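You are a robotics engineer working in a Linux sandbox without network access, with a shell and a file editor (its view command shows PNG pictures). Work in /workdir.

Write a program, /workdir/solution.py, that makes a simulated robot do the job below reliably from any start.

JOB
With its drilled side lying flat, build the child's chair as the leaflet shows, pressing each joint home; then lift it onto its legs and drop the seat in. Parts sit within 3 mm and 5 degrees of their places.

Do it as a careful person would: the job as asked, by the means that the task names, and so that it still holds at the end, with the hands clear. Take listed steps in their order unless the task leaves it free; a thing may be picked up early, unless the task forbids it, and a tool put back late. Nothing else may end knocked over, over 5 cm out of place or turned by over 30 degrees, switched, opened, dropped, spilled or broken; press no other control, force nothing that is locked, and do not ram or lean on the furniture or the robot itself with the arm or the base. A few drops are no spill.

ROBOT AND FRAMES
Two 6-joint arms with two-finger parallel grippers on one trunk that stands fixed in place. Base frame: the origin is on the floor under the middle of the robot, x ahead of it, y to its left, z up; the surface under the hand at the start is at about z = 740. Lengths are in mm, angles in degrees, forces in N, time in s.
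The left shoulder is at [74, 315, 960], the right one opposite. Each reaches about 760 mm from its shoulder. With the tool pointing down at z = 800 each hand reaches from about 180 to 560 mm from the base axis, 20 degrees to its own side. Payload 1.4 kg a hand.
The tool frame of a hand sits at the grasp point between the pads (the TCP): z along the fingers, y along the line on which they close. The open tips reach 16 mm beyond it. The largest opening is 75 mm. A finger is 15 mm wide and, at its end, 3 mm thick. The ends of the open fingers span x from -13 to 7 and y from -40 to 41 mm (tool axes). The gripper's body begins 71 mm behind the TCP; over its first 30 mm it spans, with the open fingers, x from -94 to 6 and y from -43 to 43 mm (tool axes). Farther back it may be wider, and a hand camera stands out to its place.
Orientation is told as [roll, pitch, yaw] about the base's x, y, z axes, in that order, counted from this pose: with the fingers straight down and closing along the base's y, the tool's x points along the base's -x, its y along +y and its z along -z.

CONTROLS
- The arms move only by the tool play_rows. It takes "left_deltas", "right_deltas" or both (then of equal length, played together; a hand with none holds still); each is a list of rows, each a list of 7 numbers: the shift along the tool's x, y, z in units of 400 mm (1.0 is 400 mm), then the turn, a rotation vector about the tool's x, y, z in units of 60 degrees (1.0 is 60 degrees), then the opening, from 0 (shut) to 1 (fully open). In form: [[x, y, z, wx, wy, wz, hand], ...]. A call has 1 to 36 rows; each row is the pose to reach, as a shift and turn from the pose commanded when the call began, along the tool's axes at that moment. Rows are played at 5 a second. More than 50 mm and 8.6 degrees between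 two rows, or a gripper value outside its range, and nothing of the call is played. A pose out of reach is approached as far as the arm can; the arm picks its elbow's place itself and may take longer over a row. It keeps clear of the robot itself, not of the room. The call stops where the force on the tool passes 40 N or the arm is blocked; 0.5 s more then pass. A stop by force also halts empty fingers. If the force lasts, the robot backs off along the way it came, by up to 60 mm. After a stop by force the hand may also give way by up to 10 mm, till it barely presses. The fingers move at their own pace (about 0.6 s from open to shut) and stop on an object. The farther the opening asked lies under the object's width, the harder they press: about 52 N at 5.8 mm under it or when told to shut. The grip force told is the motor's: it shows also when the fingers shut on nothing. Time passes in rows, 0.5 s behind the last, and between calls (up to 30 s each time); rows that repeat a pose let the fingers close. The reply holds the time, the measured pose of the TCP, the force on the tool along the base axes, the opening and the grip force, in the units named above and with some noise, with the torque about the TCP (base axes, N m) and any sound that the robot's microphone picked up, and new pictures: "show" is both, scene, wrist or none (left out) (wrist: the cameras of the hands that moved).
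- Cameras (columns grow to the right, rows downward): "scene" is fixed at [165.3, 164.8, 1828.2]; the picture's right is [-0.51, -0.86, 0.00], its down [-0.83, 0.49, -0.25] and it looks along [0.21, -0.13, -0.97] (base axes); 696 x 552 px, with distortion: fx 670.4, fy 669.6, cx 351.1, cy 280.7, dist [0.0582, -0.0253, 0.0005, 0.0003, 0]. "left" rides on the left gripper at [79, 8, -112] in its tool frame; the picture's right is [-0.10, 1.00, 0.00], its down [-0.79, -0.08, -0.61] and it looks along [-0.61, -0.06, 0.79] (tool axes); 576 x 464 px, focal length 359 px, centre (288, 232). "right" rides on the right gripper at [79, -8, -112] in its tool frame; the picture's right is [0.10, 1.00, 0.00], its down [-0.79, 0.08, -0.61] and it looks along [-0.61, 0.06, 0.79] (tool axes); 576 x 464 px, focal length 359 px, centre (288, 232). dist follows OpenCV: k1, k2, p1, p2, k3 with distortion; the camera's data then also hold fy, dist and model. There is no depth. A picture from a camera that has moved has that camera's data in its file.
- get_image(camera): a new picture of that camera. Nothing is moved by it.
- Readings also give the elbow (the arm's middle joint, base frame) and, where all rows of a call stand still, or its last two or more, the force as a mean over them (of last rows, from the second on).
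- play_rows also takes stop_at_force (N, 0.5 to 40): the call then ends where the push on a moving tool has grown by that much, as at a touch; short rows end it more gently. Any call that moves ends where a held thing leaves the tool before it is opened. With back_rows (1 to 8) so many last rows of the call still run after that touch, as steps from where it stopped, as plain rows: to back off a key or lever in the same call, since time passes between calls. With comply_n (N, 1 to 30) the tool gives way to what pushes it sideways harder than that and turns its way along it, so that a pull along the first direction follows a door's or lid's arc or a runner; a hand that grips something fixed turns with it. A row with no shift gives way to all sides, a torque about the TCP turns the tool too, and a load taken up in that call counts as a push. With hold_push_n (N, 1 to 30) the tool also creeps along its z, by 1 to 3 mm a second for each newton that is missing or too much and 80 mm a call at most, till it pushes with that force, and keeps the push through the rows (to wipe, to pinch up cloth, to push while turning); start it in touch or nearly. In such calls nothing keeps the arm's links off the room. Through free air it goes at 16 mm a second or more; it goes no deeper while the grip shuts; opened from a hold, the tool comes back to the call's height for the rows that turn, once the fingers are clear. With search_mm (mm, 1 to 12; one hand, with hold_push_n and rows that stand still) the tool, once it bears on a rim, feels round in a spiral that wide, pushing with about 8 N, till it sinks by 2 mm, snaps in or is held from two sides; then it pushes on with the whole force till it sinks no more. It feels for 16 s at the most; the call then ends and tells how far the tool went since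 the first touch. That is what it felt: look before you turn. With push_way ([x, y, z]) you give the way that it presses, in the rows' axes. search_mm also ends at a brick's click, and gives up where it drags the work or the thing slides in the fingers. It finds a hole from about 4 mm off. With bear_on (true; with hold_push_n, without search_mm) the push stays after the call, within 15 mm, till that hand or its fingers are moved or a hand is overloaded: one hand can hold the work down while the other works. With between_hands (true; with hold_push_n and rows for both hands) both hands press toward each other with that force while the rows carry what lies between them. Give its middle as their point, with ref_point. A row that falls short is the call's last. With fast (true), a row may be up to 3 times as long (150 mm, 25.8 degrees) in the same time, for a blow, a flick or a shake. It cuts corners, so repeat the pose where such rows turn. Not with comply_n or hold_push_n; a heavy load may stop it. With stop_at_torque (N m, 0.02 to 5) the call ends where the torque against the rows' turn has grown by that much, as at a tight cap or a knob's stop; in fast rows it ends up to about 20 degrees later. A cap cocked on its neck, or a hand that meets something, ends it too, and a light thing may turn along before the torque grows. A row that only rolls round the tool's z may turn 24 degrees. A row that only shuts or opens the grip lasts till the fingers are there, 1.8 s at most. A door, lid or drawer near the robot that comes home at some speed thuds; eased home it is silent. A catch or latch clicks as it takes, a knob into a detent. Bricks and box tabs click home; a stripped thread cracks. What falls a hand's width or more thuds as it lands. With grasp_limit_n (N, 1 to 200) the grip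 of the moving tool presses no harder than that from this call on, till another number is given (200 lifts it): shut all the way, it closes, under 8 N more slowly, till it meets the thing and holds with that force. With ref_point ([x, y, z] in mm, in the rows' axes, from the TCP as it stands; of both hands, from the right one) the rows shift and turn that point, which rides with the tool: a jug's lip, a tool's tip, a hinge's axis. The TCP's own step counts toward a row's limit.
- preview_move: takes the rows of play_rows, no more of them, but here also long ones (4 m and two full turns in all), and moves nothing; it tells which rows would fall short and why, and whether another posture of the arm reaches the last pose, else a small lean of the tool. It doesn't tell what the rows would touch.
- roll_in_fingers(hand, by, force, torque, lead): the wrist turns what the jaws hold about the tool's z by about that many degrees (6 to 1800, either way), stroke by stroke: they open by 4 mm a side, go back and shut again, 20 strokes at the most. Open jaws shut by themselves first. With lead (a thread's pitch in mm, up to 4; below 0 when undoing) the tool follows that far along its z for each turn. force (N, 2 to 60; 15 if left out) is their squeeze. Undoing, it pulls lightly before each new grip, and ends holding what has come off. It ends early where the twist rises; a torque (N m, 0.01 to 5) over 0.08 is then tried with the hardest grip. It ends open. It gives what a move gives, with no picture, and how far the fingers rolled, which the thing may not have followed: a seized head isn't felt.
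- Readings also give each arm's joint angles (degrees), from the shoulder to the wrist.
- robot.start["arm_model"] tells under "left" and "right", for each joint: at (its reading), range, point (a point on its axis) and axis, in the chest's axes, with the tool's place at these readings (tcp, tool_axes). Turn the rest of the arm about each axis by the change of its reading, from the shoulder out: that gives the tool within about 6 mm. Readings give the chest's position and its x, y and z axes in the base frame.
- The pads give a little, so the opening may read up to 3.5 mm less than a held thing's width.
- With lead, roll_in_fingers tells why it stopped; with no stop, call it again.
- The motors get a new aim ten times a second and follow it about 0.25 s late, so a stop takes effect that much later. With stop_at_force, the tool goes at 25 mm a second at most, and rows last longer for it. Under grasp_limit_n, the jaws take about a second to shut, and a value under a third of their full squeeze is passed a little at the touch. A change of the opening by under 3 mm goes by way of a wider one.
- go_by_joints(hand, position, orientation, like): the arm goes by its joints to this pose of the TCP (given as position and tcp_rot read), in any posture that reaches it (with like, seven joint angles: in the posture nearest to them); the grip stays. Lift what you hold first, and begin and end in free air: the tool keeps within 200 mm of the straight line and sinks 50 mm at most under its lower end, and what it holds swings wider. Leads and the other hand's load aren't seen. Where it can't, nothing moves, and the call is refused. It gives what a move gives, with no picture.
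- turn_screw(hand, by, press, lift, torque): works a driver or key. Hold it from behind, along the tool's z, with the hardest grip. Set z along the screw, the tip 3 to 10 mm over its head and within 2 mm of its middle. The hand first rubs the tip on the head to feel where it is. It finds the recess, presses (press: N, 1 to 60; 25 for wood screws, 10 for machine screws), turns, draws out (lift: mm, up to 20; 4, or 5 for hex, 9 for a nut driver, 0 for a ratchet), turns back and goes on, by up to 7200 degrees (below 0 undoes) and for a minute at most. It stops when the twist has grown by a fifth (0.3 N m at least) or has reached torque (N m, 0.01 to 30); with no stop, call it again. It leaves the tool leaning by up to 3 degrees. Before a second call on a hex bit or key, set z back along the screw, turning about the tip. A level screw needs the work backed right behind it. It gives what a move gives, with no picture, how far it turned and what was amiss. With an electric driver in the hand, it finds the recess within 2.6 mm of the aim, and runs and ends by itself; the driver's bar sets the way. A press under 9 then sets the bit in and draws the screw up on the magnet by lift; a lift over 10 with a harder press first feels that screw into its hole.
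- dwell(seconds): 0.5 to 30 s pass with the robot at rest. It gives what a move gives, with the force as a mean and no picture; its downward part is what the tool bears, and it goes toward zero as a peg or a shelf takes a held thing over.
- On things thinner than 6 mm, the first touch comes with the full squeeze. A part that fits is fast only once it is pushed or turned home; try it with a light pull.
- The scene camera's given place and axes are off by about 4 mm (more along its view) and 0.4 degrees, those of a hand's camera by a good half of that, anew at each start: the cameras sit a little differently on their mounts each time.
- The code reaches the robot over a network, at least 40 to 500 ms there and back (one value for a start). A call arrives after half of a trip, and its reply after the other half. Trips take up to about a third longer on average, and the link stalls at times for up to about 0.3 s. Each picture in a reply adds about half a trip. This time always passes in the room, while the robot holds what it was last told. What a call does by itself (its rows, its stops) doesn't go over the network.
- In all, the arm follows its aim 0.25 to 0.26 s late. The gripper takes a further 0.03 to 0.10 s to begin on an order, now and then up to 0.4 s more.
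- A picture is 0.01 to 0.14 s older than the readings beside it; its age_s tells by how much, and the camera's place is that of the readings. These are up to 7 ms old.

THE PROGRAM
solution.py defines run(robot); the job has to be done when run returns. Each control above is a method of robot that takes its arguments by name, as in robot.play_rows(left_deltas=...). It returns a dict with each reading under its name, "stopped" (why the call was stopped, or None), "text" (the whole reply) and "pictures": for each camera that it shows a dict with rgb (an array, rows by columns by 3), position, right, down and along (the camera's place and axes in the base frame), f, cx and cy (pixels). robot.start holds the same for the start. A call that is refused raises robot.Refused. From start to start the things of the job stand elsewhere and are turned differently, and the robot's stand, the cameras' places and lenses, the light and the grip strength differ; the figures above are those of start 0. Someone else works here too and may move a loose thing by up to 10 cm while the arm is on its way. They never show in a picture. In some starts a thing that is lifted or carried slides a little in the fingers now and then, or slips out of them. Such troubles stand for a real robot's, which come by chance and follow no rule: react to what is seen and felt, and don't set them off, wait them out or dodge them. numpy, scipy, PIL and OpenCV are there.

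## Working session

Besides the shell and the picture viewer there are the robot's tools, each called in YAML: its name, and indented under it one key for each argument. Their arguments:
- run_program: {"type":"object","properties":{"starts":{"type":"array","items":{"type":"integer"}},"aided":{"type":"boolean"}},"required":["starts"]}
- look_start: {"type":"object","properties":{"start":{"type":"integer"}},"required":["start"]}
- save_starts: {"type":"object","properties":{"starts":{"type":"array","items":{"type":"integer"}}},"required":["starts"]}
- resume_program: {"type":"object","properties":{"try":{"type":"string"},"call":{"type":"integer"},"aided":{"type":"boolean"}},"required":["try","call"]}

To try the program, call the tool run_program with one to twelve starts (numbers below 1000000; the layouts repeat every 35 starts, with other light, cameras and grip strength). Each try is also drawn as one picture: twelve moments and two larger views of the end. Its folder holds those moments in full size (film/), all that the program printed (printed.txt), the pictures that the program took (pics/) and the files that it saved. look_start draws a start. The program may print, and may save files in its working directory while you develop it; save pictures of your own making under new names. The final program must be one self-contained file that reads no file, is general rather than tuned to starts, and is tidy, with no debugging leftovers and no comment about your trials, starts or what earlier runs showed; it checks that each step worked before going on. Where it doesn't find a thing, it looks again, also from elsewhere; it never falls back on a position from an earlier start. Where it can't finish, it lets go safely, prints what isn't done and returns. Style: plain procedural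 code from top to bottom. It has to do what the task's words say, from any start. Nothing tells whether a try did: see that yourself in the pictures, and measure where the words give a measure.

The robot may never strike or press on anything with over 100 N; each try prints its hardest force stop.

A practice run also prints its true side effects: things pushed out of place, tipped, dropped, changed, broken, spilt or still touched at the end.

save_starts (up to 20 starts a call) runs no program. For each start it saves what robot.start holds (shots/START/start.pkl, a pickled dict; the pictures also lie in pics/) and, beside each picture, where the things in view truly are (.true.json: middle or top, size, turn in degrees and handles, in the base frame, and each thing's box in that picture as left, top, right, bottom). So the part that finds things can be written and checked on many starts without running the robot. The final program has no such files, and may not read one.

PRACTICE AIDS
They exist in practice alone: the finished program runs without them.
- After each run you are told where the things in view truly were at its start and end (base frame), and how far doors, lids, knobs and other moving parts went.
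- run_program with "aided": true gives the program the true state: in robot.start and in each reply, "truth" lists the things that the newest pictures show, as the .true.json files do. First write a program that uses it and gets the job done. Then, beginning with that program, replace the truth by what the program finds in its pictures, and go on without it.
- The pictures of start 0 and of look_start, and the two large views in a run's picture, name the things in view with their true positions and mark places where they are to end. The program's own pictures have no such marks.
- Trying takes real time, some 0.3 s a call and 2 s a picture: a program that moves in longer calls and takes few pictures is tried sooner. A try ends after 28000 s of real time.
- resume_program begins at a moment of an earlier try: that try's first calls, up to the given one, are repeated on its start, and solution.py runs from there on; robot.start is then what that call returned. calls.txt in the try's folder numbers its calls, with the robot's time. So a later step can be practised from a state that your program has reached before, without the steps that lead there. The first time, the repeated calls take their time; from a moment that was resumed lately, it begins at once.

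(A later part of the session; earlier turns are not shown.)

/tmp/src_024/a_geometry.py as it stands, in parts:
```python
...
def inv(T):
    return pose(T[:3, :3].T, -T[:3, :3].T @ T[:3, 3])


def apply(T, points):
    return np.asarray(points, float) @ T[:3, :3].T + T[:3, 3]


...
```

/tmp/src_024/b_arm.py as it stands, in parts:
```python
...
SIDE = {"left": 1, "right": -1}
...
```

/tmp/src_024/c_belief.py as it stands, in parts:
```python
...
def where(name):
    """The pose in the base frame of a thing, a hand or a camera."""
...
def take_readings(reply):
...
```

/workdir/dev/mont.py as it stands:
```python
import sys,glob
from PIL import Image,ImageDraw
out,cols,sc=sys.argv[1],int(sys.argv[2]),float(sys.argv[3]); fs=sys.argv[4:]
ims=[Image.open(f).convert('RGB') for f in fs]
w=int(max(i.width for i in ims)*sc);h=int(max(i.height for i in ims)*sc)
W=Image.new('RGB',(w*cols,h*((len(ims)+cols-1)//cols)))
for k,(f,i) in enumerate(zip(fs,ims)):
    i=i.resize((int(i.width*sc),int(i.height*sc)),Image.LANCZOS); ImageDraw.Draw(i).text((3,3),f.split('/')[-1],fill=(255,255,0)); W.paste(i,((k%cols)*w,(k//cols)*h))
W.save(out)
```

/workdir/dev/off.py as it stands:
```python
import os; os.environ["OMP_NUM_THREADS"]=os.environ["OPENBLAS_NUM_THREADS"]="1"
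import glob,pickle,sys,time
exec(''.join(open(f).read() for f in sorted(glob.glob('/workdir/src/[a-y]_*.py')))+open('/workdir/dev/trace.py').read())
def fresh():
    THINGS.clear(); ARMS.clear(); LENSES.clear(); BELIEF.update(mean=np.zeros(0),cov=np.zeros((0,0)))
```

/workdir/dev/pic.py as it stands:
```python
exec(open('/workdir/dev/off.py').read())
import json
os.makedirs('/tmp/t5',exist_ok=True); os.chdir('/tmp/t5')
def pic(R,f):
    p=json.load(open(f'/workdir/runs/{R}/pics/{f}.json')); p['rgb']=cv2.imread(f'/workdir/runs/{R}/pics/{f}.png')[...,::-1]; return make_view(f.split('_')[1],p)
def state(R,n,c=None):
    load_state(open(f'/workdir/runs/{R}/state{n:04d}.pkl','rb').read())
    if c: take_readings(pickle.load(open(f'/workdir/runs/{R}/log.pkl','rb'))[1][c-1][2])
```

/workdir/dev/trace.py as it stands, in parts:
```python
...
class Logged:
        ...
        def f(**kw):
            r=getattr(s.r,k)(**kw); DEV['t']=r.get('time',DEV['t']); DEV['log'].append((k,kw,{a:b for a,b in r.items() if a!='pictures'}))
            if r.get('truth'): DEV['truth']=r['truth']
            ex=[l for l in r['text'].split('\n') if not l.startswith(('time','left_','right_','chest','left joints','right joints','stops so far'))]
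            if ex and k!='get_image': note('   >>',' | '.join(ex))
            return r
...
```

```bash
cd /workdir && awk '/c29[0-9]\]|c30[0-9]\]|c31[0-9]\]|c32[0-4]\]/' runs/026_start38/notes.txt | grep -v -E " ease |cand" | cut -c1-200; echo; awk '/c35[5-9]\]|c36[0-9]\]|c37[0-6]\]/' runs/026_start38/notes.txt | grep -v -E " ease |cand" | cut -c1-200
```

```text
[1060s c291]   view 148 left 8 tray:0.69
[1065s c292]   view 149 left 8 tray:0.65
[1065s c292] doubt [0.38 0.15 0.18]
[1069s c294] grasped dowel 6 6.7 |dowel 6 T[594, 297, 765] y-90 t1 d[-2.5 -2.3 -0.1]
[1072s c295]   view 150 left 8 tray:0.56 dowel 6:0.97
[1072s c295] lifted |dowel 6 T[592, 297, 806] y-90 t1 d[-2.3 -1.7  0. ] [584.71 295.66 830.66] [-2.9  0.2  0.1] (array([13.79, -0.69, 20.94]), np.float64(0.01417176))
[1079s c296]   view 151 left 4 dowel 6:0.96
[1082s c297]   view 152 left 4 dowel 6:0.71
[1082s c297] look [ 3.47 -2.33 -0.14] [0.96 1.   0.47] |dowel 6 T[466, -120, 1007] y-135 t0 d[-3.  -4.8 -4.1] |-
[1085s c298]   view 153 left 4 dowel 6:0.54
[1085s c298] SLID dowel 6
[1085s c298]   view 154 left 4 dowel 6:0.94
[1085s c298] look [ 3.39 -4.1  -1.93] [1.34 1.46 1.16] |dowel 6 T[462, -119, 1007] y-135 t2 d[-0.4 -6.6 -6. ] |-
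[1090s c299]   view 155 left 5 dowel 6:0.86
[1090s c299] look [-12.64  14.7  -21.74] [1.08 1.21 1.29] |dowel 6 T[449, -102, 987] y-135 t10 d[-1.6 -6.3 -5.7] |-
[1093s c300]   view 156 left 5 dowel 6:0.95
[1093s c300] look [-18.52  19.61 -27.08] [0.91 1.05 1.13] |dowel 6 T[445, -99, 981] y-135 t12 d[-3.4 -4.3 -5. ] |-
[1096s c301]   view 157 left 5 dowel 6:0.93
[1096s c301] look [-24.54  25.5  -31.39] [0.76 0.9  1.02] |dowel 6 T[440, -94, 976] y-135 t14 d[-3.9 -3.8 -4.3] |-
[1099s c302] entered [-20.39  22.71 -11.69] |dowel 6 T[443, -97, 964] y-135 t14 d[-2.8 -3.8 -3.6]
[1102s c303] press 8 [-0.49  0.62  0.34] [425.93 -85.92 948.45]
[1105s c305]    >> heard: thud
[1107s c306]   view 158 left 5 
[1107s c306] placed 1 |- |lower T[380, -28, 749] y-91 t0 d[-4.5 -1.7  0. ]
[1107s c306] plan dowel 6 right 1.5 17 [ 0.57  0.   -0.82] [-4.59  0.   24.55] [26. 10. 93. 38.  8. 13.] [21. 28. 69. 43.  5.  9.]
[1120s c308]   view 159 right 10 dowel 6:0.22
[1124s c309]   view 160 right 10 dowel 6:0.07
[1124s c309] doubt [0.68 0.43 0.4 ]
[1131s c312] grasped dowel 6 0.0 |-
[1131s c312] SETBACK fit_dowel (5, True) dowel 6 is not where it was
[1131s c312] CHECKPOINT setback
[1134s c314] REVIEW ['lower']
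[1138s c316]   view 161 scene 16 dowel 6:0.20
[1144s c317]   view 162 right 13 rail 4:0.62 rail 3:0.69 dowel 4:0.18 dowel 6:0.11
[1162s c318]   view 163 right 12 rail 5:0.62 dowel 6:0.11
[1162s c318] found again lower True [375.46 -29.15 749.05] [375.65 -28.96 748.99] |lower T[380, -28, 749] y-91 t0 d[-4.3 -1.  -0. ]
[1162s c318] plan dowel 7 left 0.88 17 [ 0.42  0.   -0.91] [-3.38  0.   25.25] [ 3. 54. 71. 30.  1.  1.] [-48.  -6. 107.  54.  -0.  -3.]
[1176s c320]   view 164 left 7 tray:0.70
[1181s c321]   view 165 left 6 tray:0.65
[1181s c321] doubt [0.37 0.14 0.25]

[1300s c357] grasped dowel 8 6.7 |dowel 8 T[639, 231, 765] y-90 t1 d[-3.8 -1.1  0.1]
[1303s c358]   view 179 left 6 tray:0.54 dowel 8:1.00
[1303s c358] lifted |dowel 8 T[638, 231, 803] y-90 t1 d[-2.2 -1.7 -0.4] [630.18 229.28 827.41] [-0.2  0.8 -1.4] (array([10.59,  0.57, 22.38]), np.float64(0.01417176))
[1315s c360]   view 180 left 8 dowel 6:0.25 dowel 8:0.78
[1319s c361]   view 181 left 8 dowel 6:0.10 dowel 8:0.48
[1319s c361] SLID dowel 8
[1319s c361]   view 182 left 8 dowel 6:0.10 dowel 8:0.92
[1319s c361] look [  1.75  -2.93 -10.13] [2.07 4.82 2.04] |dowel 8 T[349, -122, 1002] y-152 t0 d[-3.9 -4.2 -9.1] |rail 1 T[350, -123, 868] y88 t0 d[-6.  -0.8  0. ]
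[1323s c362]   view 183 left 8 dowel 6:0.38 dowel 8:0.90
[1323s c362] look [ 2.74 -4.86 -3.25] [1.63 3.76 1.63] |dowel 8 T[348, -120, 1011] y-152 t2 d[ -1.6  -8.3 -11.3] |rail 1 T[350, -123, 868] y88 t0 d[-6.  -0.9 -0. ]
[1326s c363]   view 184 left 8 dowel 6:0.25 dowel 8:0.82
[1326s c363] look [ 3.32 -5.93  2.4 ] [0.74 1.75 1.21] |dowel 8 T[347, -116, 1017] y-152 t4 d[ -1.  -11.4 -11.9] |rail 1 T[350, -123, 868] y88 t0 d[-5.9 -0.9 -0. ]
[1330s c364]   view 185 left 9 dowel 6:0.25 dowel 8:0.90
[1330s c364] look [ -3.64   7.3  -18.84] [0.58 1.37 1.12] |dowel 8 T[342, -107, 998] y-152 t11 d[ -1.4  -9.5 -13.9] |rail 1 T[350, -123, 868] y88 t0 d[-5.9 -1.  -0. ]
[1333s c365]   view 186 left 9 dowel 6:0.33 dowel 8:0.56
[1333s c365] SLID dowel 8
[1333s c365]   view 187 left 9 dowel 6:0.33 dowel 8:1.00
[1333s c365] look [ -5.48   7.02 -20.68] [2.72 6.16 3.3 ] |dowel 8 T[341, -108, 995] y-152 t12 d[ -2.   -8.8 -12.7] |rail 1 T[350, -123, 868] y88 t0 d[-5.8 -1.1 -0.1]
[1336s c366] entered [-4.35  8.03 -1.63] |dowel 8 T[342, -108, 983] y-152 t13 d[ -1.7  -8.3 -12.7]
[1339s c367] press 8 [-1.67  2.67  3.23] [ 333.43 -102.57  991.05]
[1342s c369]    >> heard: thud
[1344s c370]   view 188 left 9 dowel 6:0.25 dowel 8:0.10
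[1344s c370] placed 0.1 |- |lower T[380, -28, 749] y-91 t0 d[-4.9 -1.2  0.1]
[1357s c372]   view 189 right 10 
[1357s c372] CHECKPOINT fit_dowel
[1357s c372] STEP fit_dowel (3, True)
[1357s c372] plan dowel 9 left 0.98 17 [ 0.57  0.   -0.82] [-4.59  0.   24.55] [-4. 57. 69. 19. -3. -6.] [-62.  20.  81.  44.   8.   9.]
[1367s c374]   view 190 left 5 tray:0.61
[1372s c375]   view 191 left 5 tray:0.51
[1372s c375] doubt [0.33 0.15 0.2 ]
```

```bash
cd /workdir && python3 dev/mont.py v/m.png 3 0.75 runs/026_start38/v{150,151,152,154,155,157,180,182,184}_left.jpg; awk '/c29[5-9]\]|c30[0-2]\]|c36[0-6]\]/' runs/026_start38/notes.txt | grep " ease " | cut -c1-200
```

```text
[1082s c297] ease left [ 1.08 -0.09 -0.06] [-0.07  0.42 -0.76  0.38 -0.32 -0.06] bias [ 0.06  0.07  0.14 -0.22  0.11 -0.06] F [-3.3  2.8 -1.6]
[1085s c298] ease left [-0.79 -0.07 -1.12] [-0.13 -0.12  0.38 -0.13 -0.14 -0.18] bias [ 0.09  0.1   0.04 -0.19  0.15 -0.02] F [-8.4  9.  -6. ]
[1090s c299] ease left [-10.91  12.45 -22.18] [ 0.06  1.04  0.28  0.98 -0.08  0.13] bias [ 0.08 -0.16 -0.03 -0.43  0.17 -0.05] F [-1.3  1.1 -0.2]
[1093s c300] ease left [-15.74  17.4  -27.11] [ 0.13 -1.2   5.02 -1.77  0.12 -0.1 ] bias [ 0.05  0.14 -1.27  0.01  0.14 -0.02] F [ 3.3 -3.1 -0.4]
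[1096s c301] ease left [-22.66  23.64 -31.73] [-0.02  0.08  2.36  0.07  0.05 -0.15] bias [ 0.05  0.12 -1.86 -0.01  0.13  0.01] F [ 3.3 -3.2  0.7]
[1099s c302] ease left [-18.74  21.32 -27.64] [ 0.11 -0.46  3.36 -0.42 -0.04  0.04] bias [ 0.05  0.12 -1.86 -0.01  0.13  0.01] F [ 2.5 -2.5  0.6]
[1319s c361] ease left [-0.34  0.05 -1.69] [-0.07  0.03  0.25 -0.14  0.04 -0.26] bias [ 0.08  0.03  0.07 -0.17  0.13 -0.02] F [-1.   0.5 -0.2]
[1323s c362] ease left [ 0.67 -0.32 -1.08] [-0.02 -0.05  0.35 -0.4  -0.27 -0.02] bias [ 0.08  0.04 -0.02 -0.07  0.2  -0.02] F [-1.6  2.3 -1.4]
[1326s c363] ease left [ 0.77 -0.15  2.36] [ 0.03  0.2  -0.86  0.41  0.04  0.01] bias [ 0.08 -0.    0.19 -0.17  0.19 -0.02] F [-4.9  5.7 -4.5]
[1330s c364] ease left [ -2.91   7.62 -18.58] [ 0.15 -1.22  4.44 -4.04  0.1   0.09] bias [ 0.04  0.3  -0.91  0.83  0.16 -0.04] F [ 0.9 -1.4 -1.4]
[1333s c365] ease left [ -4.21   6.8  -22.31] [-0.05 -0.64  4.19 -3.79 -0.06 -0.11] bias [ 0.05  0.46 -1.95  1.77  0.18 -0.01] F [-2.2  1.4  1.1]
[1336s c366] ease left [ -3.41   7.41 -17.5 ] [ 0.12 -0.04  2.65 -1.59  0.07 -0.09] bias [ 0.05  0.46 -1.95  1.77  0.18 -0.01] F [-0.2 -1.  -0.7]
```

View /workdir/v/m.png

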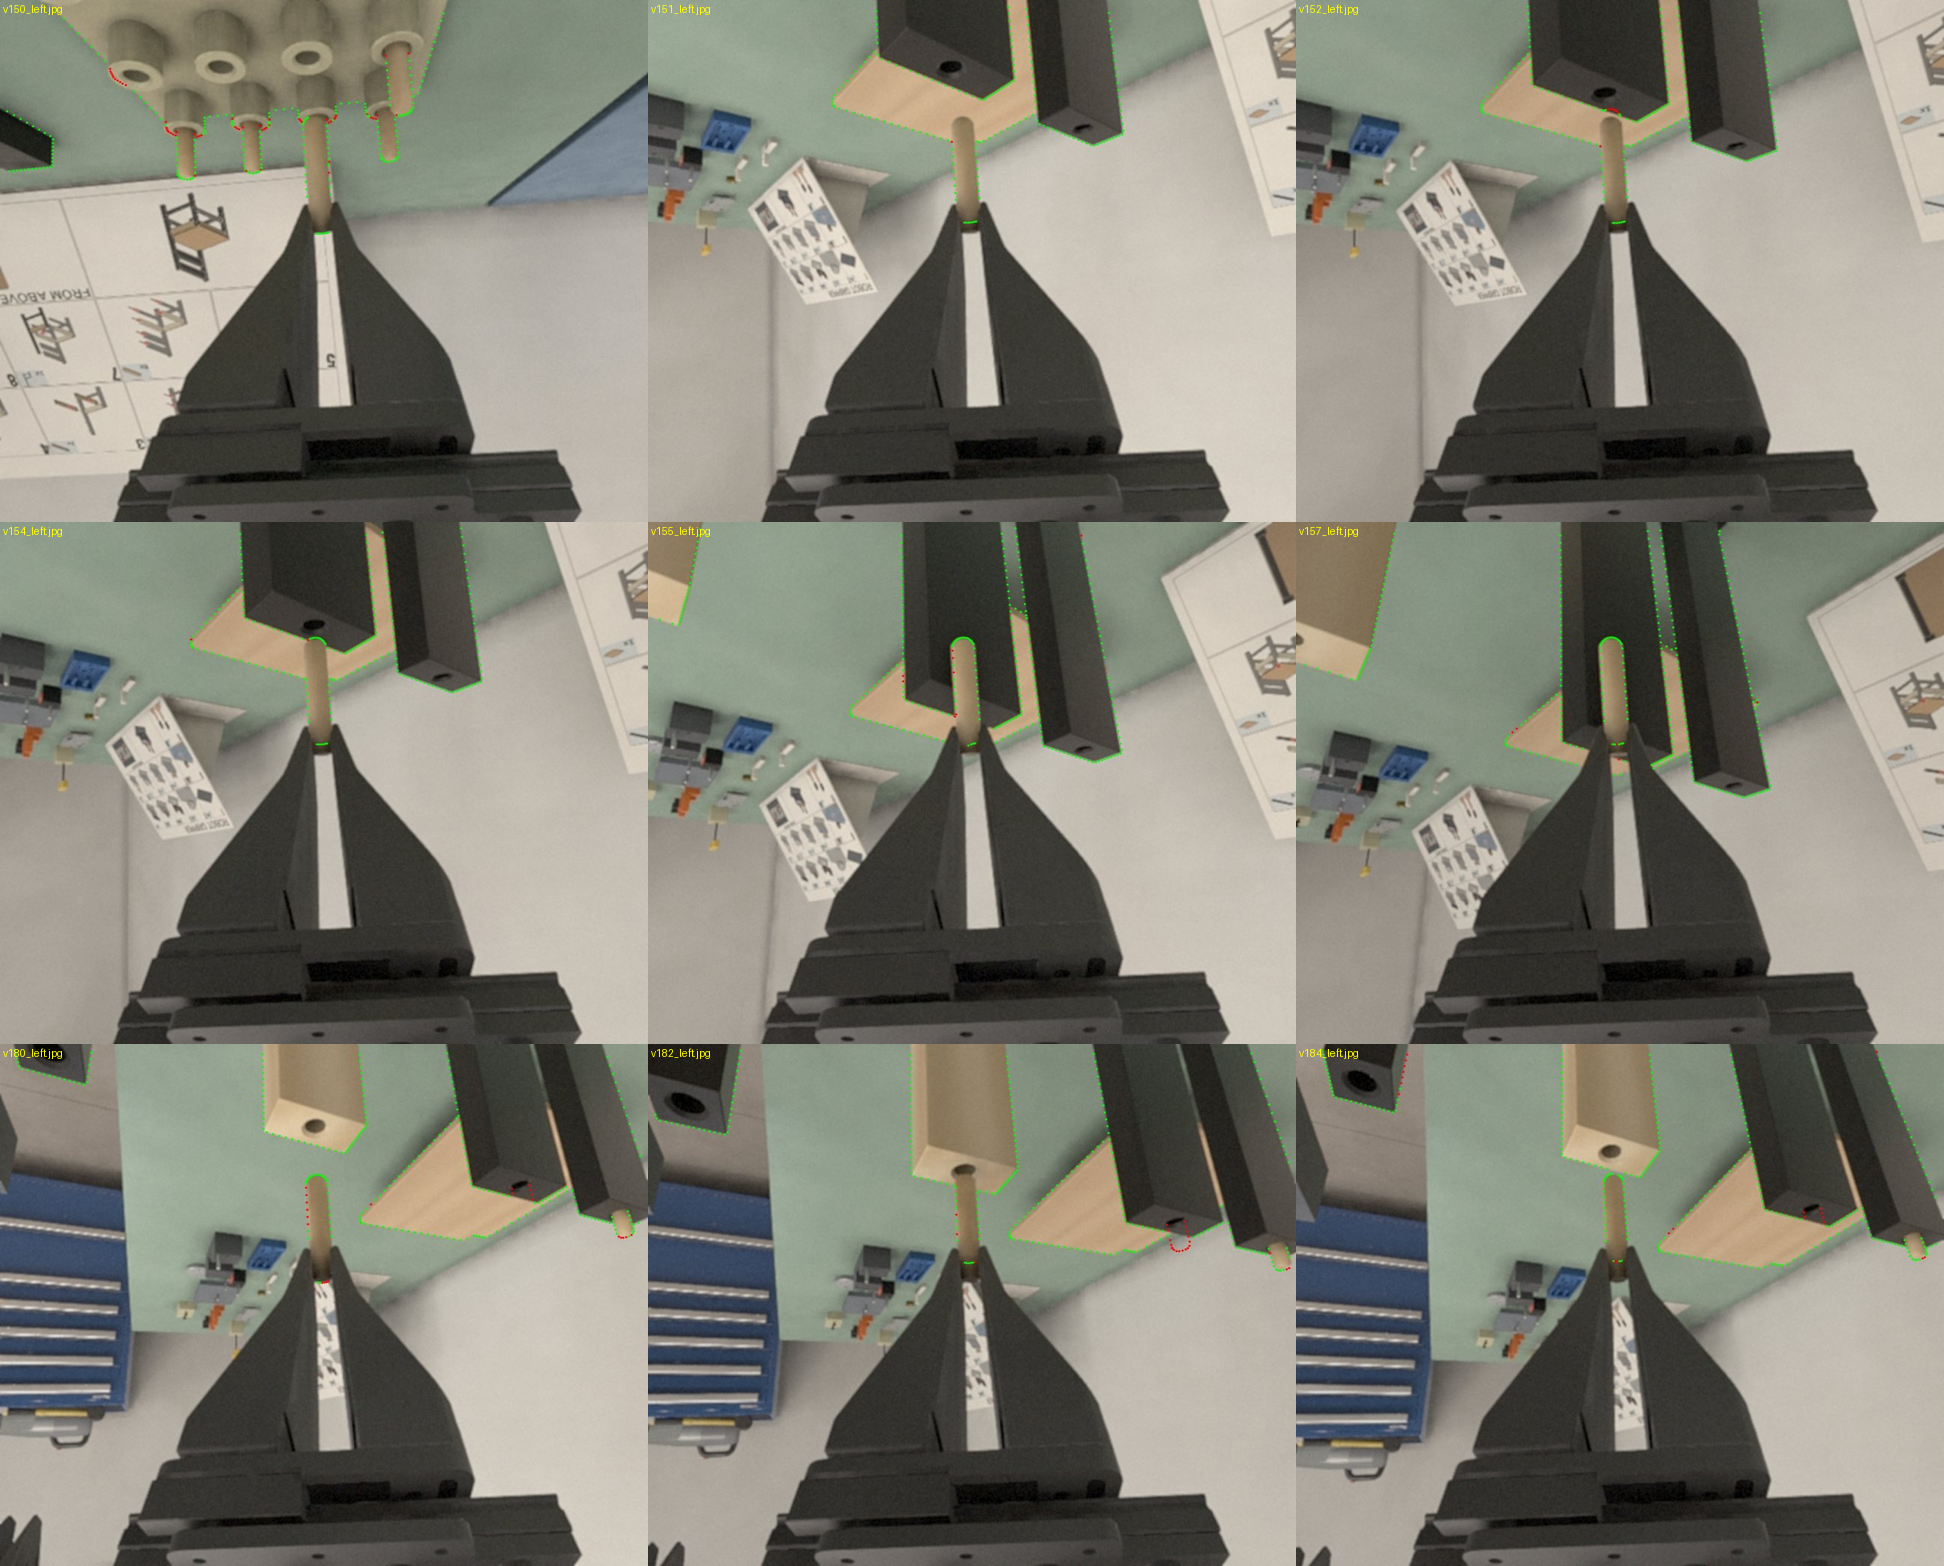

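```bash
cd /workdir && cat > dev/slides.py <<'F'
exec(open('/workdir/dev/pic.py').read())
np.set_printoptions(precision=0)
for d in sorted(glob.glob(f'/workdir/runs/{sys.argv[1]}_*')):
    R=os.path.basename(d); log=pickle.load(open(d+'/log.pkl','rb'))[1]
    ns=np.array(sorted(int(f[-8:-4]) for f in glob.glob(d+'/state*.pkl')))
    for h in SIDE:
        cur=[]; 
        for c,(k,kw,r) in enumerate(log,1):
            if h+'_grip_force' not in r: continue
            if r[h+'_grip_force']>15 and r[h+'_finger_gap']>4:
                if not cur: state(R,int(ns[ns>=c][0]))
                take_readings(r); T=where(h); g=r[h+'_finger_gap']
                ok=lambda t: ('dowel' in t['name'] and np.linalg.norm(t['centre']-T[:3,3])<40 or 'drop' in t['name']) if g<10 else 'dowel' not in t['name'] and 'drop' not in t['name']
                ts=[t for t in r.get('truth',[]) if ok(t)]
                ref=next((x[1] for x in cur if x[1] is not None),None)
                t=min(ts,key=lambda t:np.linalg.norm(apply(inv(T),t['centre'])-(0 if ref is None else ref)),default=None)
                p=None if t is None else apply(inv(T),t['centre'])
                if p is not None and (np.linalg.norm(p)>130 or ref is not None and np.linalg.norm(p-ref)>25): p=None
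                cur.append((c,p,t and t['name'],T[2,:3]))
            elif cur:
                cur=[x for x in cur if x[1] is not None]
                if len(cur)>1:
                    P=np.array([x[1] for x in cur]); dd=np.linalg.norm(np.diff(P,axis=0),axis=1); i=dd.argmax()
                    if dd[i]>float(sys.argv[2]): print(R[-2:],h[0],cur[0][2][:12],'c',cur[i][0],cur[i+1][0],'of',cur[0][0],P[i],'->',P[i+1]-P[i],'down',-10*cur[i+1][3],'end',P[-1]-P[0])
                cur=[]
F
python3 dev/slides.py 026 4.5
```

```text
36 l chair dowel c 45 46 of 44 [ 5.  2. 25.] -> [ 4.  3. -2.] down [ 4. -0.  9.] end [ 3.  3. -1.]
36 l chair dowel c 334 335 of 325 [17.  5. 17.] -> [-4. -0. -2.] down [8. 0. 6.] end [ 1.  1. -1.]
36 r pine seat ra c 102 103 of 101 [ 48.   3. -31.] -> [4. 1. 2.] down [-8. -0.  6.] end [ 4. -1.  3.]
36 r pine seat ra c 129 130 of 127 [ 54.   2. -36.] -> [4. 0. 7.] down [-3. -7.  6.] end [ 7. -1.  7.]
36 r pine seat ra c 150 151 of 149 [ 12.  -2. 100.] -> [ 1.  5. -0.] down [ 2. -0. 10.] end [0. 5. 0.]
36 r pine seat ra c 195 196 of 192 [17. 90.  6.] -> [ 16.   2. -12.] down [-8. -0.  6.] end [ 17.   2. -13.]
36 r pine seat ra c 272 274 of 268 [ 79.  99. -22.] -> [-14.  -2.  -6.] down [9. 0. 4.] end [-23.  -1. -10.]
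36 r drop-in seat c 487 488 of 487 [ 10.   0. 106.] -> [ -1. -10.  -0.] down [  0. -10.   3.] end [-3. -7. -1.]
37 l right side f c 506 507 of 504 [ 27.  25. -17.] -> [ 5.  0. -1.] down [ 5. -0.  8.] end [ 3. -3. -1.]
37 r drop-in seat c 533 534 of 533 [ 29.   3. 105.] -> [-1.  7.  2.] down [-0. 10.  3.] end [-0.  5.  1.]
38 l chair dowel c 36 37 of 25 [12.  6. 22.] -> [-5. -1. -1.] down [7. 0. 7.] end [-0.  2. -0.]
38 l chair dowel c 106 107 of 105 [ 5.  1. 25.] -> [ 2.  4. -2.] down [ 4. -0.  9.] end [ 2.  3. -2.]
38 l chair dowel c 378 379 of 377 [ 9.  2. 24.] -> [ 1.  4. -1.] down [6. 0. 8.] end [ 0.  5. -2.]
38 l right side f c 420 421 of 418 [20. 28. -0.] -> [ 2.  6. -2.] down [ 5. -0.  9.] end [0. 2. 0.]
38 r pine seat ra c 120 121 of 119 [-3.  2.  6.] -> [ 7. -4. -2.] down [-7.  0.  7.] end [ 6. -4. -1.]
38 r pine seat ra c 150 151 of 149 [-2.  1.  6.] -> [ 7. -4. -2.] down [-7.  0.  7.] end [ 7. -4. -1.]
38 r pine seat ra c 196 197 of 196 [  6.   4. 126.] -> [-11.   0.  -7.] down [8. 0. 6.] end [-15.  -2.  -9.]
38 r pine seat ra c 212 213 of 210 [-59.  82. -10.] -> [15. -1. -9.] down [-9.  0.  4.] end [15. -2. -9.]
38 r pine seat ra c 269 270 of 268 [ -38. -110.   36.] -> [ 16.   3. -12.] down [-7. -0.  7.] end [ 16.   3. -13.]
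39 l chair dowel c 47 48 of 40 [14. -5. 21.] -> [-4. -0. -3.] down [7. 0. 7.] end [-0. -2.  0.]
39 r pine seat ra c 161 162 of 160 [19.  3. 99.] -> [ 1. -5. -0.] down [ 2.  0. 10.] end [ 2. -5. -1.]
39 r thin stretch c 180 181 of 177 [-39.   2.  41.] -> [-5.  1.  1.] down [-8.  0.  6.] end [-5.  4. -0.]
39 r thin stretch c 209 210 of 208 [39.  1. 41.] -> [ 6. -4.  1.] down [7. 0. 7.] end [ 6. -3. -0.]
39 r wide back ra c 257 258 of 256 [ 5. -2. -2.] -> [-6. -0. -3.] down [-9. -0.  4.] end [-5. -0. -2.]
39 r wide back ra c 277 278 of 272 [50. -3. 85.] -> [5. 0. 2.] down [ 5. -0.  9.] end [ 0. -5.  1.]
39 r drop-in seat c 464 465 of 464 [ 2. -4. 96.] -> [-2. -8.  0.] down [  0. -10.   3.] end [-1. -4.  2.]
40 l chair dowel c 38 39 of 30 [11. -0. 17.] -> [ 4. -1.  2.] down [ 7. -0.  7.] end [ 1. -3.  1.]
40 l chair dowel c 415 416 of 414 [13.  2. 26.] -> [-1. -4. -1.] down [4. 0. 9.] end [-1. -5.  1.]
40 r pine seat ra c 120 121 of 119 [23. -3. 17.] -> [ 4.  4. -1.] down [ 5. -2.  8.] end [ 3.  6. -2.]
40 r pine seat ra c 138 139 of 137 [ 51.   3. -33.] -> [-1. -5.  3.] down [-8. -0.  6.] end [-1. -5.  3.]
40 r pine seat ra c 189 190 of 189 [  9.   4. 122.] -> [-8.  1. -6.] down [ 8. -0.  6.] end [-15.  -1.  -9.]
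40 r pine seat ra c 206 207 of 204 [ 4. 81. 42.] -> [ 16.  -0. -10.] down [-8. -0.  6.] end [ 16.   0. -11.]
40 r pine seat ra c 279 281 of 279 [ 78. 100. -24.] -> [-12.   0.  -6.] down [9. 0. 4.] end [-12.   0.  -6.]
40 r drop-in seat c 505 506 of 505 [  6.  -0. 107.] -> [-1. -9.  1.] down [ -0. -10.   2.] end [-3. -7.  1.]
41 l chair dowel c 110 111 of 109 [ 5.  3. 26.] -> [ 4.  3. -2.] down [ 4. -0.  9.] end [ 4.  2. -3.]
41 l pine seat ra c 154 155 of 153 [-1.  3.  4.] -> [ 7. -4.  0.] down [-7. -1.  7.] end [ 6. -4.  1.]
41 l chair dowel c 330 331 of 329 [12. -2. 22.] -> [ 2.  8. -2.] down [8. 0. 6.] end [ 1.  8. -2.]
41 l chair dowel c 393 394 of 392 [ 9.  5. 24.] -> [ 4.  1. -3.] down [6. 0. 8.] end [ 4.  1. -3.]
41 r pine seat ra c 126 127 of 125 [-0.  4.  5.] -> [ 4. -9. -2.] down [-7.  1.  7.] end [  5. -10.  -1.]
41 r thin stretch c 227 228 of 226 [49. -3. 48.] -> [-8.  8. -1.] down [ 6. -1.  8.] end [-8.  6. -0.]
41 r wide back ra c 249 250 of 248 [-7.  3.  1.] -> [12.  1. -0.] down [-0. -0. 10.] end [11.  2.  0.]
41 r wide back ra c 270 271 of 269 [-35.  -5.  -9.] -> [4. 7. 6.] down [ 9. -0.  4.] end [4. 5. 8.]
41 r wide back ra c 287 288 of 286 [61. -0. 83.] -> [ 1.  5. -1.] down [ 6. -0.  8.] end [ 1.  7. -1.]
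41 r wide back ra c 298 299 of 297 [-4.  4.  5.] -> [ 7.  2. -3.] down [-6.  0.  8.] end [ 7.  1. -2.]
41 r wide back ra c 316 317 of 315 [62. -3. 79.] -> [-1.  9.  1.] down [7. 0. 8.] end [-1. 10.  1.]
41 r drop-in seat c 523 524 of 514 [ 28. -11. 126.] -> [ 4.  1. -3.] down [ -0. -10.  -0.] end [2. 8. 1.]
44 l chair dowel c 27 28 of 26 [ 15. -11.  18.] -> [-3.  0.  4.] down [8. 0. 6.] end [-3. -2.  3.]
44 l chair dowel c 44 45 of 43 [ 14. -11.  20.] -> [-5.  2.  5.] down [ 7. -0.  7.] end [-4. -0.  5.]
44 l chair dowel c 60 61 of 59 [  7. -10.  23.] -> [-6.  2.  2.] down [4. 0. 9.] end [-6.  1.  2.]
44 l chair dowel c 77 78 of 76 [ 10. -10.  24.] -> [-8.  4.  3.] down [4. 0. 9.] end [-8.  3.  3.]
44 l chair dowel c 90 91 of 89 [  7. -11.  25.] -> [-4.  3.  1.] down [ 4. -0.  9.] end [-4.  2.  2.]
44 l chair dowel c 105 106 of 104 [  6. -10.  24.] -> [-7.  3.  2.] down [ 3.  0. 10.] end [-8.  1.  2.]
44 l pine seat ra c 138 139 of 137 [ 32. -10.  95.] -> [ 7. -1. -2.] down [ 3. -0.  9.] end [ 5. -1. -2.]
44 l chair dowel c 318 319 of 317 [ 14. -11.  20.] -> [-6.  5.  6.] down [7. 0. 7.] end [-6.  4.  7.]
44 l chair dowel c 349 350 of 348 [ 14. -11.  21.] -> [-3.  3.  3.] down [8. 0. 6.] end [-2.  0.  3.]
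44 l chair dowel c 366 367 of 365 [ 14. -10.  21.] -> [-5.  4.  4.] down [7. 0. 7.] end [-5.  3.  4.]
44 l chair dowel c 382 383 of 381 [ 12. -10.  22.] -> [-8.  7.  5.] down [6. 0. 8.] end [-8.  6.  6.]
44 l chair dowel c 397 398 of 396 [ 11. -10.  23.] -> [-6.  1.  2.] down [4. 0. 9.] end [-4.  1.  2.]
44 l chair dowel c 410 411 of 409 [  9. -10.  25.] -> [-6.  1.  3.] down [4. 0. 9.] end [-6.  2.  3.]
44 l right side f c 438 439 of 426 [ -52. -105.   42.] -> [-4. -1. -2.] down [5. 0. 9.] end [ 1. -1.  0.]
44 l right side f c 484 485 of 481 [ 21.  19. -24.] -> [ 8.  7. -6.] down [  0. -10.  -0.] end [  3.   4. -15.]
44 r pine seat ra c 120 121 of 119 [ 27.  -9. -17.] -> [-1. 18.  4.] down [-8.  0.  6.] end [-0. 18.  4.]
44 r pine seat ra c 150 151 of 149 [ 5. -9.  0.] -> [-8.  6. -6.] down [-8. -0.  6.] end [-8.  8. -7.]
44 r pine seat ra c 167 168 of 166 [43.  2. 91.] -> [ -6. -12.   3.] down [3. 0. 9.] end [ -7. -13.   3.]
44 r wide back ra c 273 274 of 272 [57. -9. 83.] -> [-4. -1.  3.] down [5. 0. 9.] end [-3. -2.  3.]
44 r wide back ra c 286 287 of 285 [  5. -10.  -3.] -> [-11.  10.  -7.] down [-8. -2.  6.] end [-10.  11.  -7.]
44 r wide back ra c 306 307 of 305 [61. -1. 83.] -> [-7. -8.  4.] down [5. 0. 9.] end [-7. -9.  4.]
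44 r drop-in seat c 498 499 of 498 [ -5.  -5. 100.] -> [ 1. -5.  1.] down [ -0. -10.   2.] end [-1. -2.  3.]
46 l chair dowel c 38 39 of 37 [ 5.  4. 26.] -> [ 4.  1. -2.] down [ 4. -0.  9.] end [ 4.  1. -2.]
46 l chair dowel c 52 53 of 51 [ 5.  3. 26.] -> [ 4.  2. -3.] down [4. 0. 9.] end [ 5.  2. -3.]
46 l chair dowel c 65 66 of 64 [ 4.  3. 27.] -> [ 7.  0. -4.] down [ 4. -0.  9.] end [ 7.  0. -3.]
46 l chair dowel c 91 92 of 90 [ 5.  4. 25.] -> [ 6. -0. -3.] down [4. 0. 9.] end [ 6. -1. -3.]
46 l pine seat ra c 106 107 of 105 [ 27.   4. -10.] -> [-1. -7. -5.] down [-9.  0.  4.] end [-1. -6. -4.]
46 l pine seat ra c 122 123 of 121 [20.  1. 98.] -> [-6.  3.  1.] down [ 2.  0. 10.] end [-5.  0.  1.]
46 l pine seat ra c 135 136 of 134 [-29.  -4.  -5.] -> [-0.  4. -4.] down [10. -0.  3.] end [ 0.  3. -6.]
46 l thin stretch c 168 169 of 167 [-1. -5. 13.] -> [ 0.  8. -5.] down [10. -0.  3.] end [ 1.  6. -4.]
46 l thin stretch c 185 186 of 184 [22.  4. 98.] -> [-7.  1.  2.] down [ 2.  0. 10.] end [-6.  1.  2.]
46 l thin stretch c 217 218 of 216 [54.  4. 86.] -> [-5. -1.  3.] down [5. 0. 9.] end [-5.  0.  3.]
46 l chair dowel c 311 312 of 310 [11. -1. 23.] -> [ 4.  5. -3.] down [8. 0. 6.] end [ 4.  5. -4.]
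46 l chair dowel c 357 358 of 356 [ 7.  3. 25.] -> [ 6.  1. -2.] down [4. 0. 9.] end [ 6. -0. -2.]
46 l chair dowel c 385 386 of 384 [ 5.  3. 26.] -> [ 4.  2. -3.] down [4. 0. 9.] end [ 4.  2. -2.]
46 l right side f c 400 401 of 398 [21. 32.  4.] -> [ 4. -2. -2.] down [ 3. -0.  9.] end [-1. -1.  1.]
46 l right side f c 453 454 of 452 [ 32.  30. -18.] -> [-4. -1.  3.] down [ 4. -1.  9.] end [-6.  0.  4.]
46 r pine seat ra c 154 155 of 153 [31. -1. 97.] -> [ 2.  6. -1.] down [ 3. -0.  9.] end [ 2.  6. -1.]
46 r wide back ra c 229 230 of 228 [-2.  5. -0.] -> [-2. -7. -0.] down [ 0.  0. 10.] end [-2. -8. -1.]
46 r wide back ra c 239 240 of 238 [64.  2.  5.] -> [-5.  2.  3.] down [ 8. -4.  4.] end [-3. -1.  3.]
46 r wide back ra c 278 279 of 277 [-3. -4. -1.] -> [4. 3. 5.] down [10.  3.  1.] end [8. 5. 7.]
46 r wide back ra c 299 300 of 298 [48. -0. 91.] -> [ 2.  6. -1.] down [ 5. -0.  9.] end [ 2.  5. -1.]
50 l chair dowel c 68 69 of 67 [16. -0. 19.] -> [-2. -5.  1.] down [ 6. -0.  8.] end [-2. -5. -0.]
50 l chair dowel c 83 84 of 82 [14.  1. 23.] -> [-2. -7. -0.] down [ 4. -0.  9.] end [-2. -6.  1.]
50 l chair dowel c 392 393 of 391 [18. -2. 17.] -> [-2. -4.  1.] down [7. 0. 7.] end [-2. -4.  2.]
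50 l chair dowel c 423 424 of 422 [17. -1. 20.] -> [-4. -5.  2.] down [6. 0. 8.] end [-3. -5.  2.]
50 r left side fr c 14 15 of 13 [-24. -22.  11.] -> [-0.  0.  6.] down [-0.  0. 10.] end [-1.  0.  7.]
50 r chair dowel c 40 41 of 39 [10.  6. 24.] -> [ 3. -4. -3.] down [ 4. -0.  9.] end [ 4. -5. -2.]
50 r pine seat ra c 126 127 of 125 [ 6. -0. -3.] -> [-5.  7.  2.] down [-4.  4.  8.] end [-9.  3.  1.]
50 r pine seat ra c 154 155 of 153 [ 7. -0. -2.] -> [-6. -6. 10.] down [-8. -0.  6.] end [-6. -6.  9.]
50 r pine seat ra c 169 170 of 168 [51.  7. 88.] -> [ 7. -6. -1.] down [5. 0. 9.] end [ 8. -7. -3.]
50 r pine seat ra c 198 200 of 196 [ 21.   1. 127.] -> [-12.  -0.  -8.] down [8. 0. 6.] end [-13.   2.  -9.]
50 r pine seat ra c 220 222 of 218 [ -6. -39. 122.] -> [ 10.  -1. -11.] down [-7. -0.  7.] end [ 11.  -1. -10.]
50 r wide back ra c 255 256 of 254 [-3. -6. -0.] -> [ 8.  5. -5.] down [ 6. -5.  6.] end [ 6.  9. -5.]
50 r wide back ra c 284 285 of 283 [ 6.  0. -5.] -> [-8. -6.  3.] down [-7. -0.  7.] end [-7. -7.  4.]
50 r wide back ra c 302 303 of 301 [54.  8. 88.] -> [ 3. -8. -3.] down [5. 0. 9.] end [ 4. -7. -2.]
50 r drop-in seat c 528 529 of 526 [  1.  11. 118.] -> [ 7. -2. -0.] down [ 0. 10. -0.] end [14.  4.  1.]
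55 r pine seat ra c 117 118 of 116 [50.  0. 37.] -> [-1.  2.  4.] down [ 7. -1.  7.] end [-1. -1.  5.]
55 r pine seat ra c 206 207 of 204 [17. 87.  4.] -> [ 14.   0. -12.] down [-8.  0.  6.] end [ 14.  -0. -11.]
55 r pine seat ra c 278 280 of 278 [ 81.  97. -19.] -> [-13.  -0.  -7.] down [9. 0. 5.] end [-13.  -0.  -7.]
55 r drop-in seat c 497 498 of 495 [  5. -11. 109.] -> [-8.  1.  3.] down [ -0. -10.  -0.] end [-9. -7.  4.]
```

```bash
cd /workdir && for s in 39 37 38 46 50; do grep -B3 -A1 "SLID" runs/026_start$s/notes.txt | grep -E "view|SLID" | cut -c1-110 | head -9; echo; done
```

```text
[372s c103]   view 65 left 9 dowel 5:0.54
[372s c103] SLID dowel 5
[372s c103]   view 66 left 9 dowel 5:0.82
[868s c232]   view 123 right 2 seat:0.50
[868s c233]   view 124 left 6 rail 5:0.59
[868s c233] NOT SLID rail 5

[548s c150]   view 82 left 9 rail 1:0.95
[555s c151]   view 83 right 13 upper:0.57 rail 1:0.45 rail 3:0.63
[555s c151] SLID rail 1
[555s c151]   view 84 right 13 upper:0.57 rail 1:1.00 rail 3:0.63

[457s c123]   view 72 left 8 rail 4:0.64 rail 0:0.91
[461s c124]   view 73 right 7 rail 0:0.55
[461s c124] SLID rail 0
[461s c124]   view 74 right 7 rail 0:0.93
[1085s c298]   view 153 left 4 dowel 6:0.54
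[1085s c298] SLID dowel 6
[1085s c298]   view 154 left 4 dowel 6:0.94
[1315s c360]   view 180 left 8 dowel 6:0.25 dowel 8:0.78
[1319s c361]   view 181 left 8 dowel 6:0.10 dowel 8:0.48

[985s c282]   view 147 right 12 rail 4:1.00
[985s c283]   view 148 left 6 rail 4:0.34
[985s c283] SLID rail 4
[985s c283]   view 149 left 6 rail 4:0.98

[1315s c361]   view 178 right 14 dowel 6:0.67 dowel 7:0.80
[1320s c362]   view 179 right 10 tray:0.70 dowel 7:0.51
[1320s c362] NOT SLID dowel 7
[1472s c408]   view 199 left 11 dowel 10:0.74
[1477s c409]   view 200 left 11 dowel 10:0.54
[1477s c409] NOT SLID dowel 10
```

```bash
cd /workdir && python3 - <<'F'
import cv2,numpy as np
fs=['39/v062_left','39/v064_left','39/v065_left','39/v066_left','50/v177_right','50/v178_right','50/v179_right','50/v199_left','50/v200_left']
import os
ims=[]
for f in fs:
    p=f'runs/026_start{f}.jpg'
    if not os.path.exists(p): print('no',p); continue
    im=cv2.imread(p)[90:370,370:490]; im=cv2.resize(im,None,fx=1.7,fy=1.7); cv2.putText(im,f,(2,14),0,.5,(0,255,255)); ims.append(im)
cv2.imwrite('v/m.png',np.hstack(ims))
F
```

```text
(no output)
```

View /workdir/v/m.png

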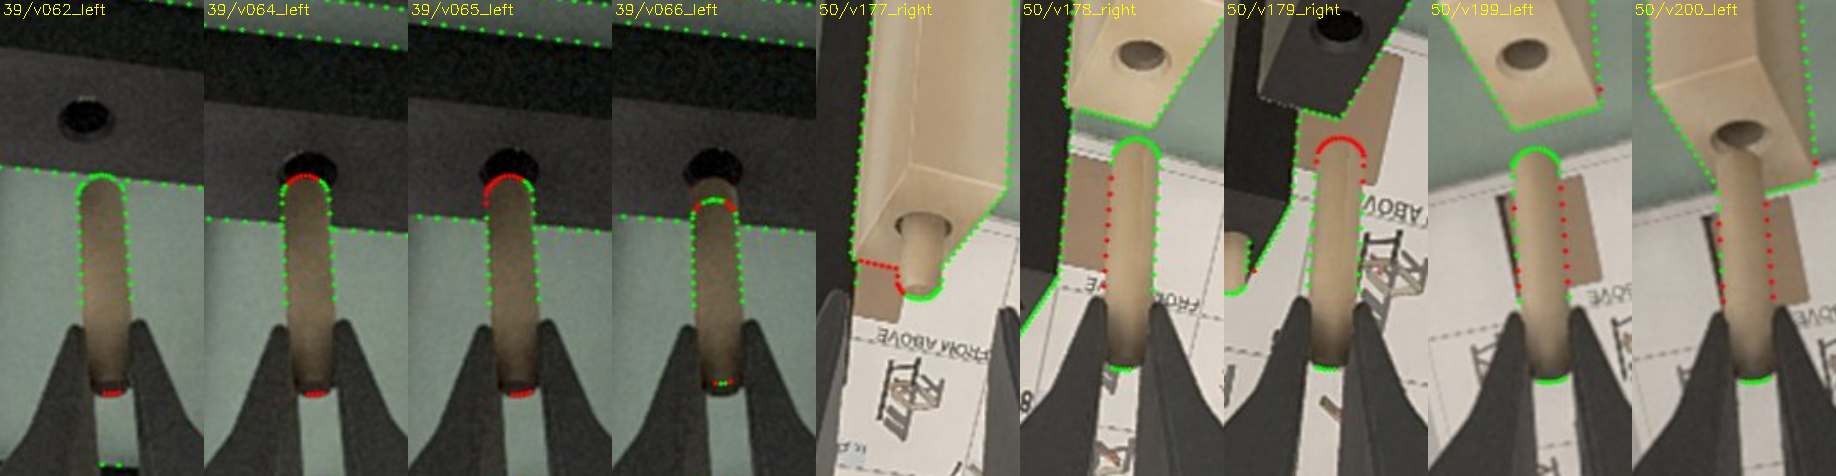

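```bash
cd /workdir && for d in runs/026_*; do echo $(basename $d) $(grep -h " placed " $d/notes.txt | awk '{print $4}'); done; for d in runs/026_*; do echo $(basename $d) $(grep -v -E " ease |view" $d/notes.txt | grep -B1 "press 8 " | grep "entered.*dowel" | sed -E 's/.*entered \[ *([-0-9.]+) +([-0-9.]+) +([-0-9.]+).*/\1 \2 \3/' | awk '{printf "%.1f/%.1f ", sqrt($1*$1+$2*$2),$3}'); done; awk '/c5[345][0-9]\]/' runs/026_start50/notes.txt | grep -v -E " ease |cand|view" | cut -c1-230
```

```text
026_start36 0.91 1.0 1.0 1.0 0.97 1.0 1.0 1.0 0.81 1.0 1.0 1.0 1.0
026_start37 1.0 1.0 0.97 1.0 0.97 1.0 0.73 0.96 1 1.0 1.0 1.0
026_start38 0.97 1.0 0.97 0.97 0.97 1.0 1 1.0 0.92 0.1 1.0 1.0 0.96
026_start39 1.0 1.0 1.0 1.0 0.97 1.0 1.0 0.95 0.95 1.0 1.0 1.0 1.0
026_start40 1.0 1.0 1.0 1.0 0.97 0.97 1.0 0.73 1.0 1.0 1.0 0.89 0.95 1.0
026_start41 1.0 0.96 1.0 1.0 0.92 0.97 0.7 0.95 0.6 1 1.0 0.41 0.96
026_start44 0.97 0.97 1.0 1.0 1.0 1.0 1.0 0.85 0.65 1.0 1.0 1.0 1.0
026_start46 1.0 1.0 1.0 1.0 0.97 0.97 0.86 1.0 1 1.0 1.0 1.0
026_start50 1.0 1.0 1.0 1.0 1.0 1.0 1.0 1.0 0.82 1.0 0.95 1.0 0.96 0.12 1.0
026_start55 1.0 0.94 1.0 1.0 0.93 1.0 1.0 1.0 0.8 1.0 1.0 0.75 1.0
026_start36 1.2/0.2 3.4/1.2 0.1/0.2 0.7/0.9 1.0/-1.2 0.6/-0.3 1.7/-0.8 0.5/-1.0 1.3/-1.1 2.3/-0.0 2.1/-0.0 0.7/-0.4 1.9/0.5
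026_start37 1.5/-0.4 1.3/0.5 1.7/0.1 0.6/0.1 2.7/-0.0 0.7/0.1 2.2/-0.1 2.9/-0.9 0.4/-1.0 0.5/-1.8 0.3/-0.6 1.5/0.1
026_start38 1.8/0.6 4.8/0.4 1.8/0.4 1.1/-1.4 0.9/-0.1 1.2/-1.1 30.5/-11.7 1.4/0.7 1.2/-0.2 9.1/-1.6 2.3/-1.6 0.9/-1.6 2.2/0.3
026_start39 1.5/0.2 2.4/1.8 3.8/0.5 0.8/0.6 0.3/-0.5 4.4/3.6 1.1/-1.6 0.8/-1.1 1.0/0.1 1.3/-1.2 1.7/-2.2 1.3/-0.3 1.3/0.6
026_start40 0.7/0.4 1.3/1.6 1.0/0.7 0.2/1.9 0.3/0.2 0.4/-0.3 0.6/-0.6 0.7/-0.0 0.6/-0.2 0.6/-0.2 1.1/-0.9 0.9/-0.7 1.1/-0.5 1.2/0.8
026_start41 1.5/-0.0 2.8/1.1 1.2/0.7 0.4/-0.1 0.8/0.3 0.3/0.8 2.0/0.5 0.7/-1.4 0.5/-1.2 1.4/-0.6 1.3/-1.2 0.2/-0.8 0.5/-1.1
026_start44 2.9/1.9 2.3/0.7 0.1/0.0 0.1/0.5 0.6/0.1 1.0/0.8 0.8/-1.1 2.6/-0.1 1.1/-0.1 1.7/-1.1 1.0/-1.5 1.2/0.8
026_start46 1.5/0.5 0.7/-2.2 0.8/0.1 0.9/0.4 0.8/-0.1 0.2/-0.1 3.0/0.8 2.5/0.4 0.3/-1.0 0.6/-0.9 0.1/-0.6 1.3/0.8
026_start50 0.7/-0.9 0.5/0.7 1.2/-0.2 0.9/0.1 1.0/0.6 0.6/0.3 0.7/-0.5 0.8/0.9 0.5/-0.7 1.1/-0.8 0.5/-0.5 1.2/0.6 0.3/-0.9 0.7/-0.0 1.9/0.6
026_start55 2.5/1.8 1.6/0.5 2.3/-0.2 3.2/1.9 0.5/0.1 0.5/-0.0 1.5/-1.3 0.7/-0.5 0.8/1.1 0.7/-0.9 1.9/-1.0 1.1/-1.2 1.2/0.0
[1949s c533] look [ 2.59 -1.91  1.94 -1.55 -0.85  1.99] [0.48 0.5  0.21] |seat T[496, -10, 956] y-130 t1 d[ 6.5 -0.8 10.7] |lower T[615, 45, 940] y-45 t90 d[8.  2.  0.2]
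[1952s c535] look [ 1.88 -0.87  0.62  0.66 -0.2   0.67] [0.37 0.38 0.18] |seat T[496, -9, 954] y-130 t0 d[ 6.6 -0.5 12.7] |lower T[615, 45, 940] y-45 t90 d[7.9 1.9 0.3]
[1952s c535] CHECKPOINT seat lined up
[1964s c539] threaded True [24.4  18.72 -0.04 23.03 16.72 -0.05 24.72 17.71  1.72] |seat T[518, -25, 952] y-134 t0 d[ 6.4 -0.2 11.6] |lower T[615, 45, 940] y-45 t90 d[7.5 1.6 0.3]
[1968s c541] look [ 0.61  2.44 -1.36 -0.47  1.43 -1.36  0.09  1.93 -0.47] [0.31 0.38 0.19] |seat T[527, -32, 949] y-135 t0 d[ 7.1 -0.2 11.3] |lower T[615, 45, 940] y-45 t90 d[7.6 1.6 0.3]
[1971s c543] look [-0.84  0.59 -0.04 -0.49  0.17 -0.04 -0.65  0.38  0.33] [0.28 0.34 0.17] |seat T[528, -34, 948] y-135 t0 d[ 6.6  0.1 11.6] |lower T[615, 45, 940] y-45 t90 d[7.6 1.7 0.3]
[1975s c544] seat down 6.36 [6.36 2.5  0.87 5.04 3.13 0.87 5.65 2.81 0.32] |seat T[529, -35, 933] y-135 t0 d[ 6.4 -0.3 11.9]
[1975s c544] CHECKPOINT seat down
[1980s c546]    >> heard: pop
[1982s c548] seat left [-8.09 -1.37  0.25 -0.01  0.13 -0.45] |seat T[524, -32, 928] y-135 t0 d[ 6.8 -0.2 11.5] |lower T[616, 45, 940] y-45 t90 d[6.4 1.6 0.4]
[2011s c554] seat pushed 0.95 [-3.52 -0.6   1.1  -0.36  0.36 -0.74] |seat T[532, -39, 928] y-136 t0 d[ 6.3  1.2 12.3] |lower T[620, 41, 940] y-45 t90 d[7.3 1.2 0.3]
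```

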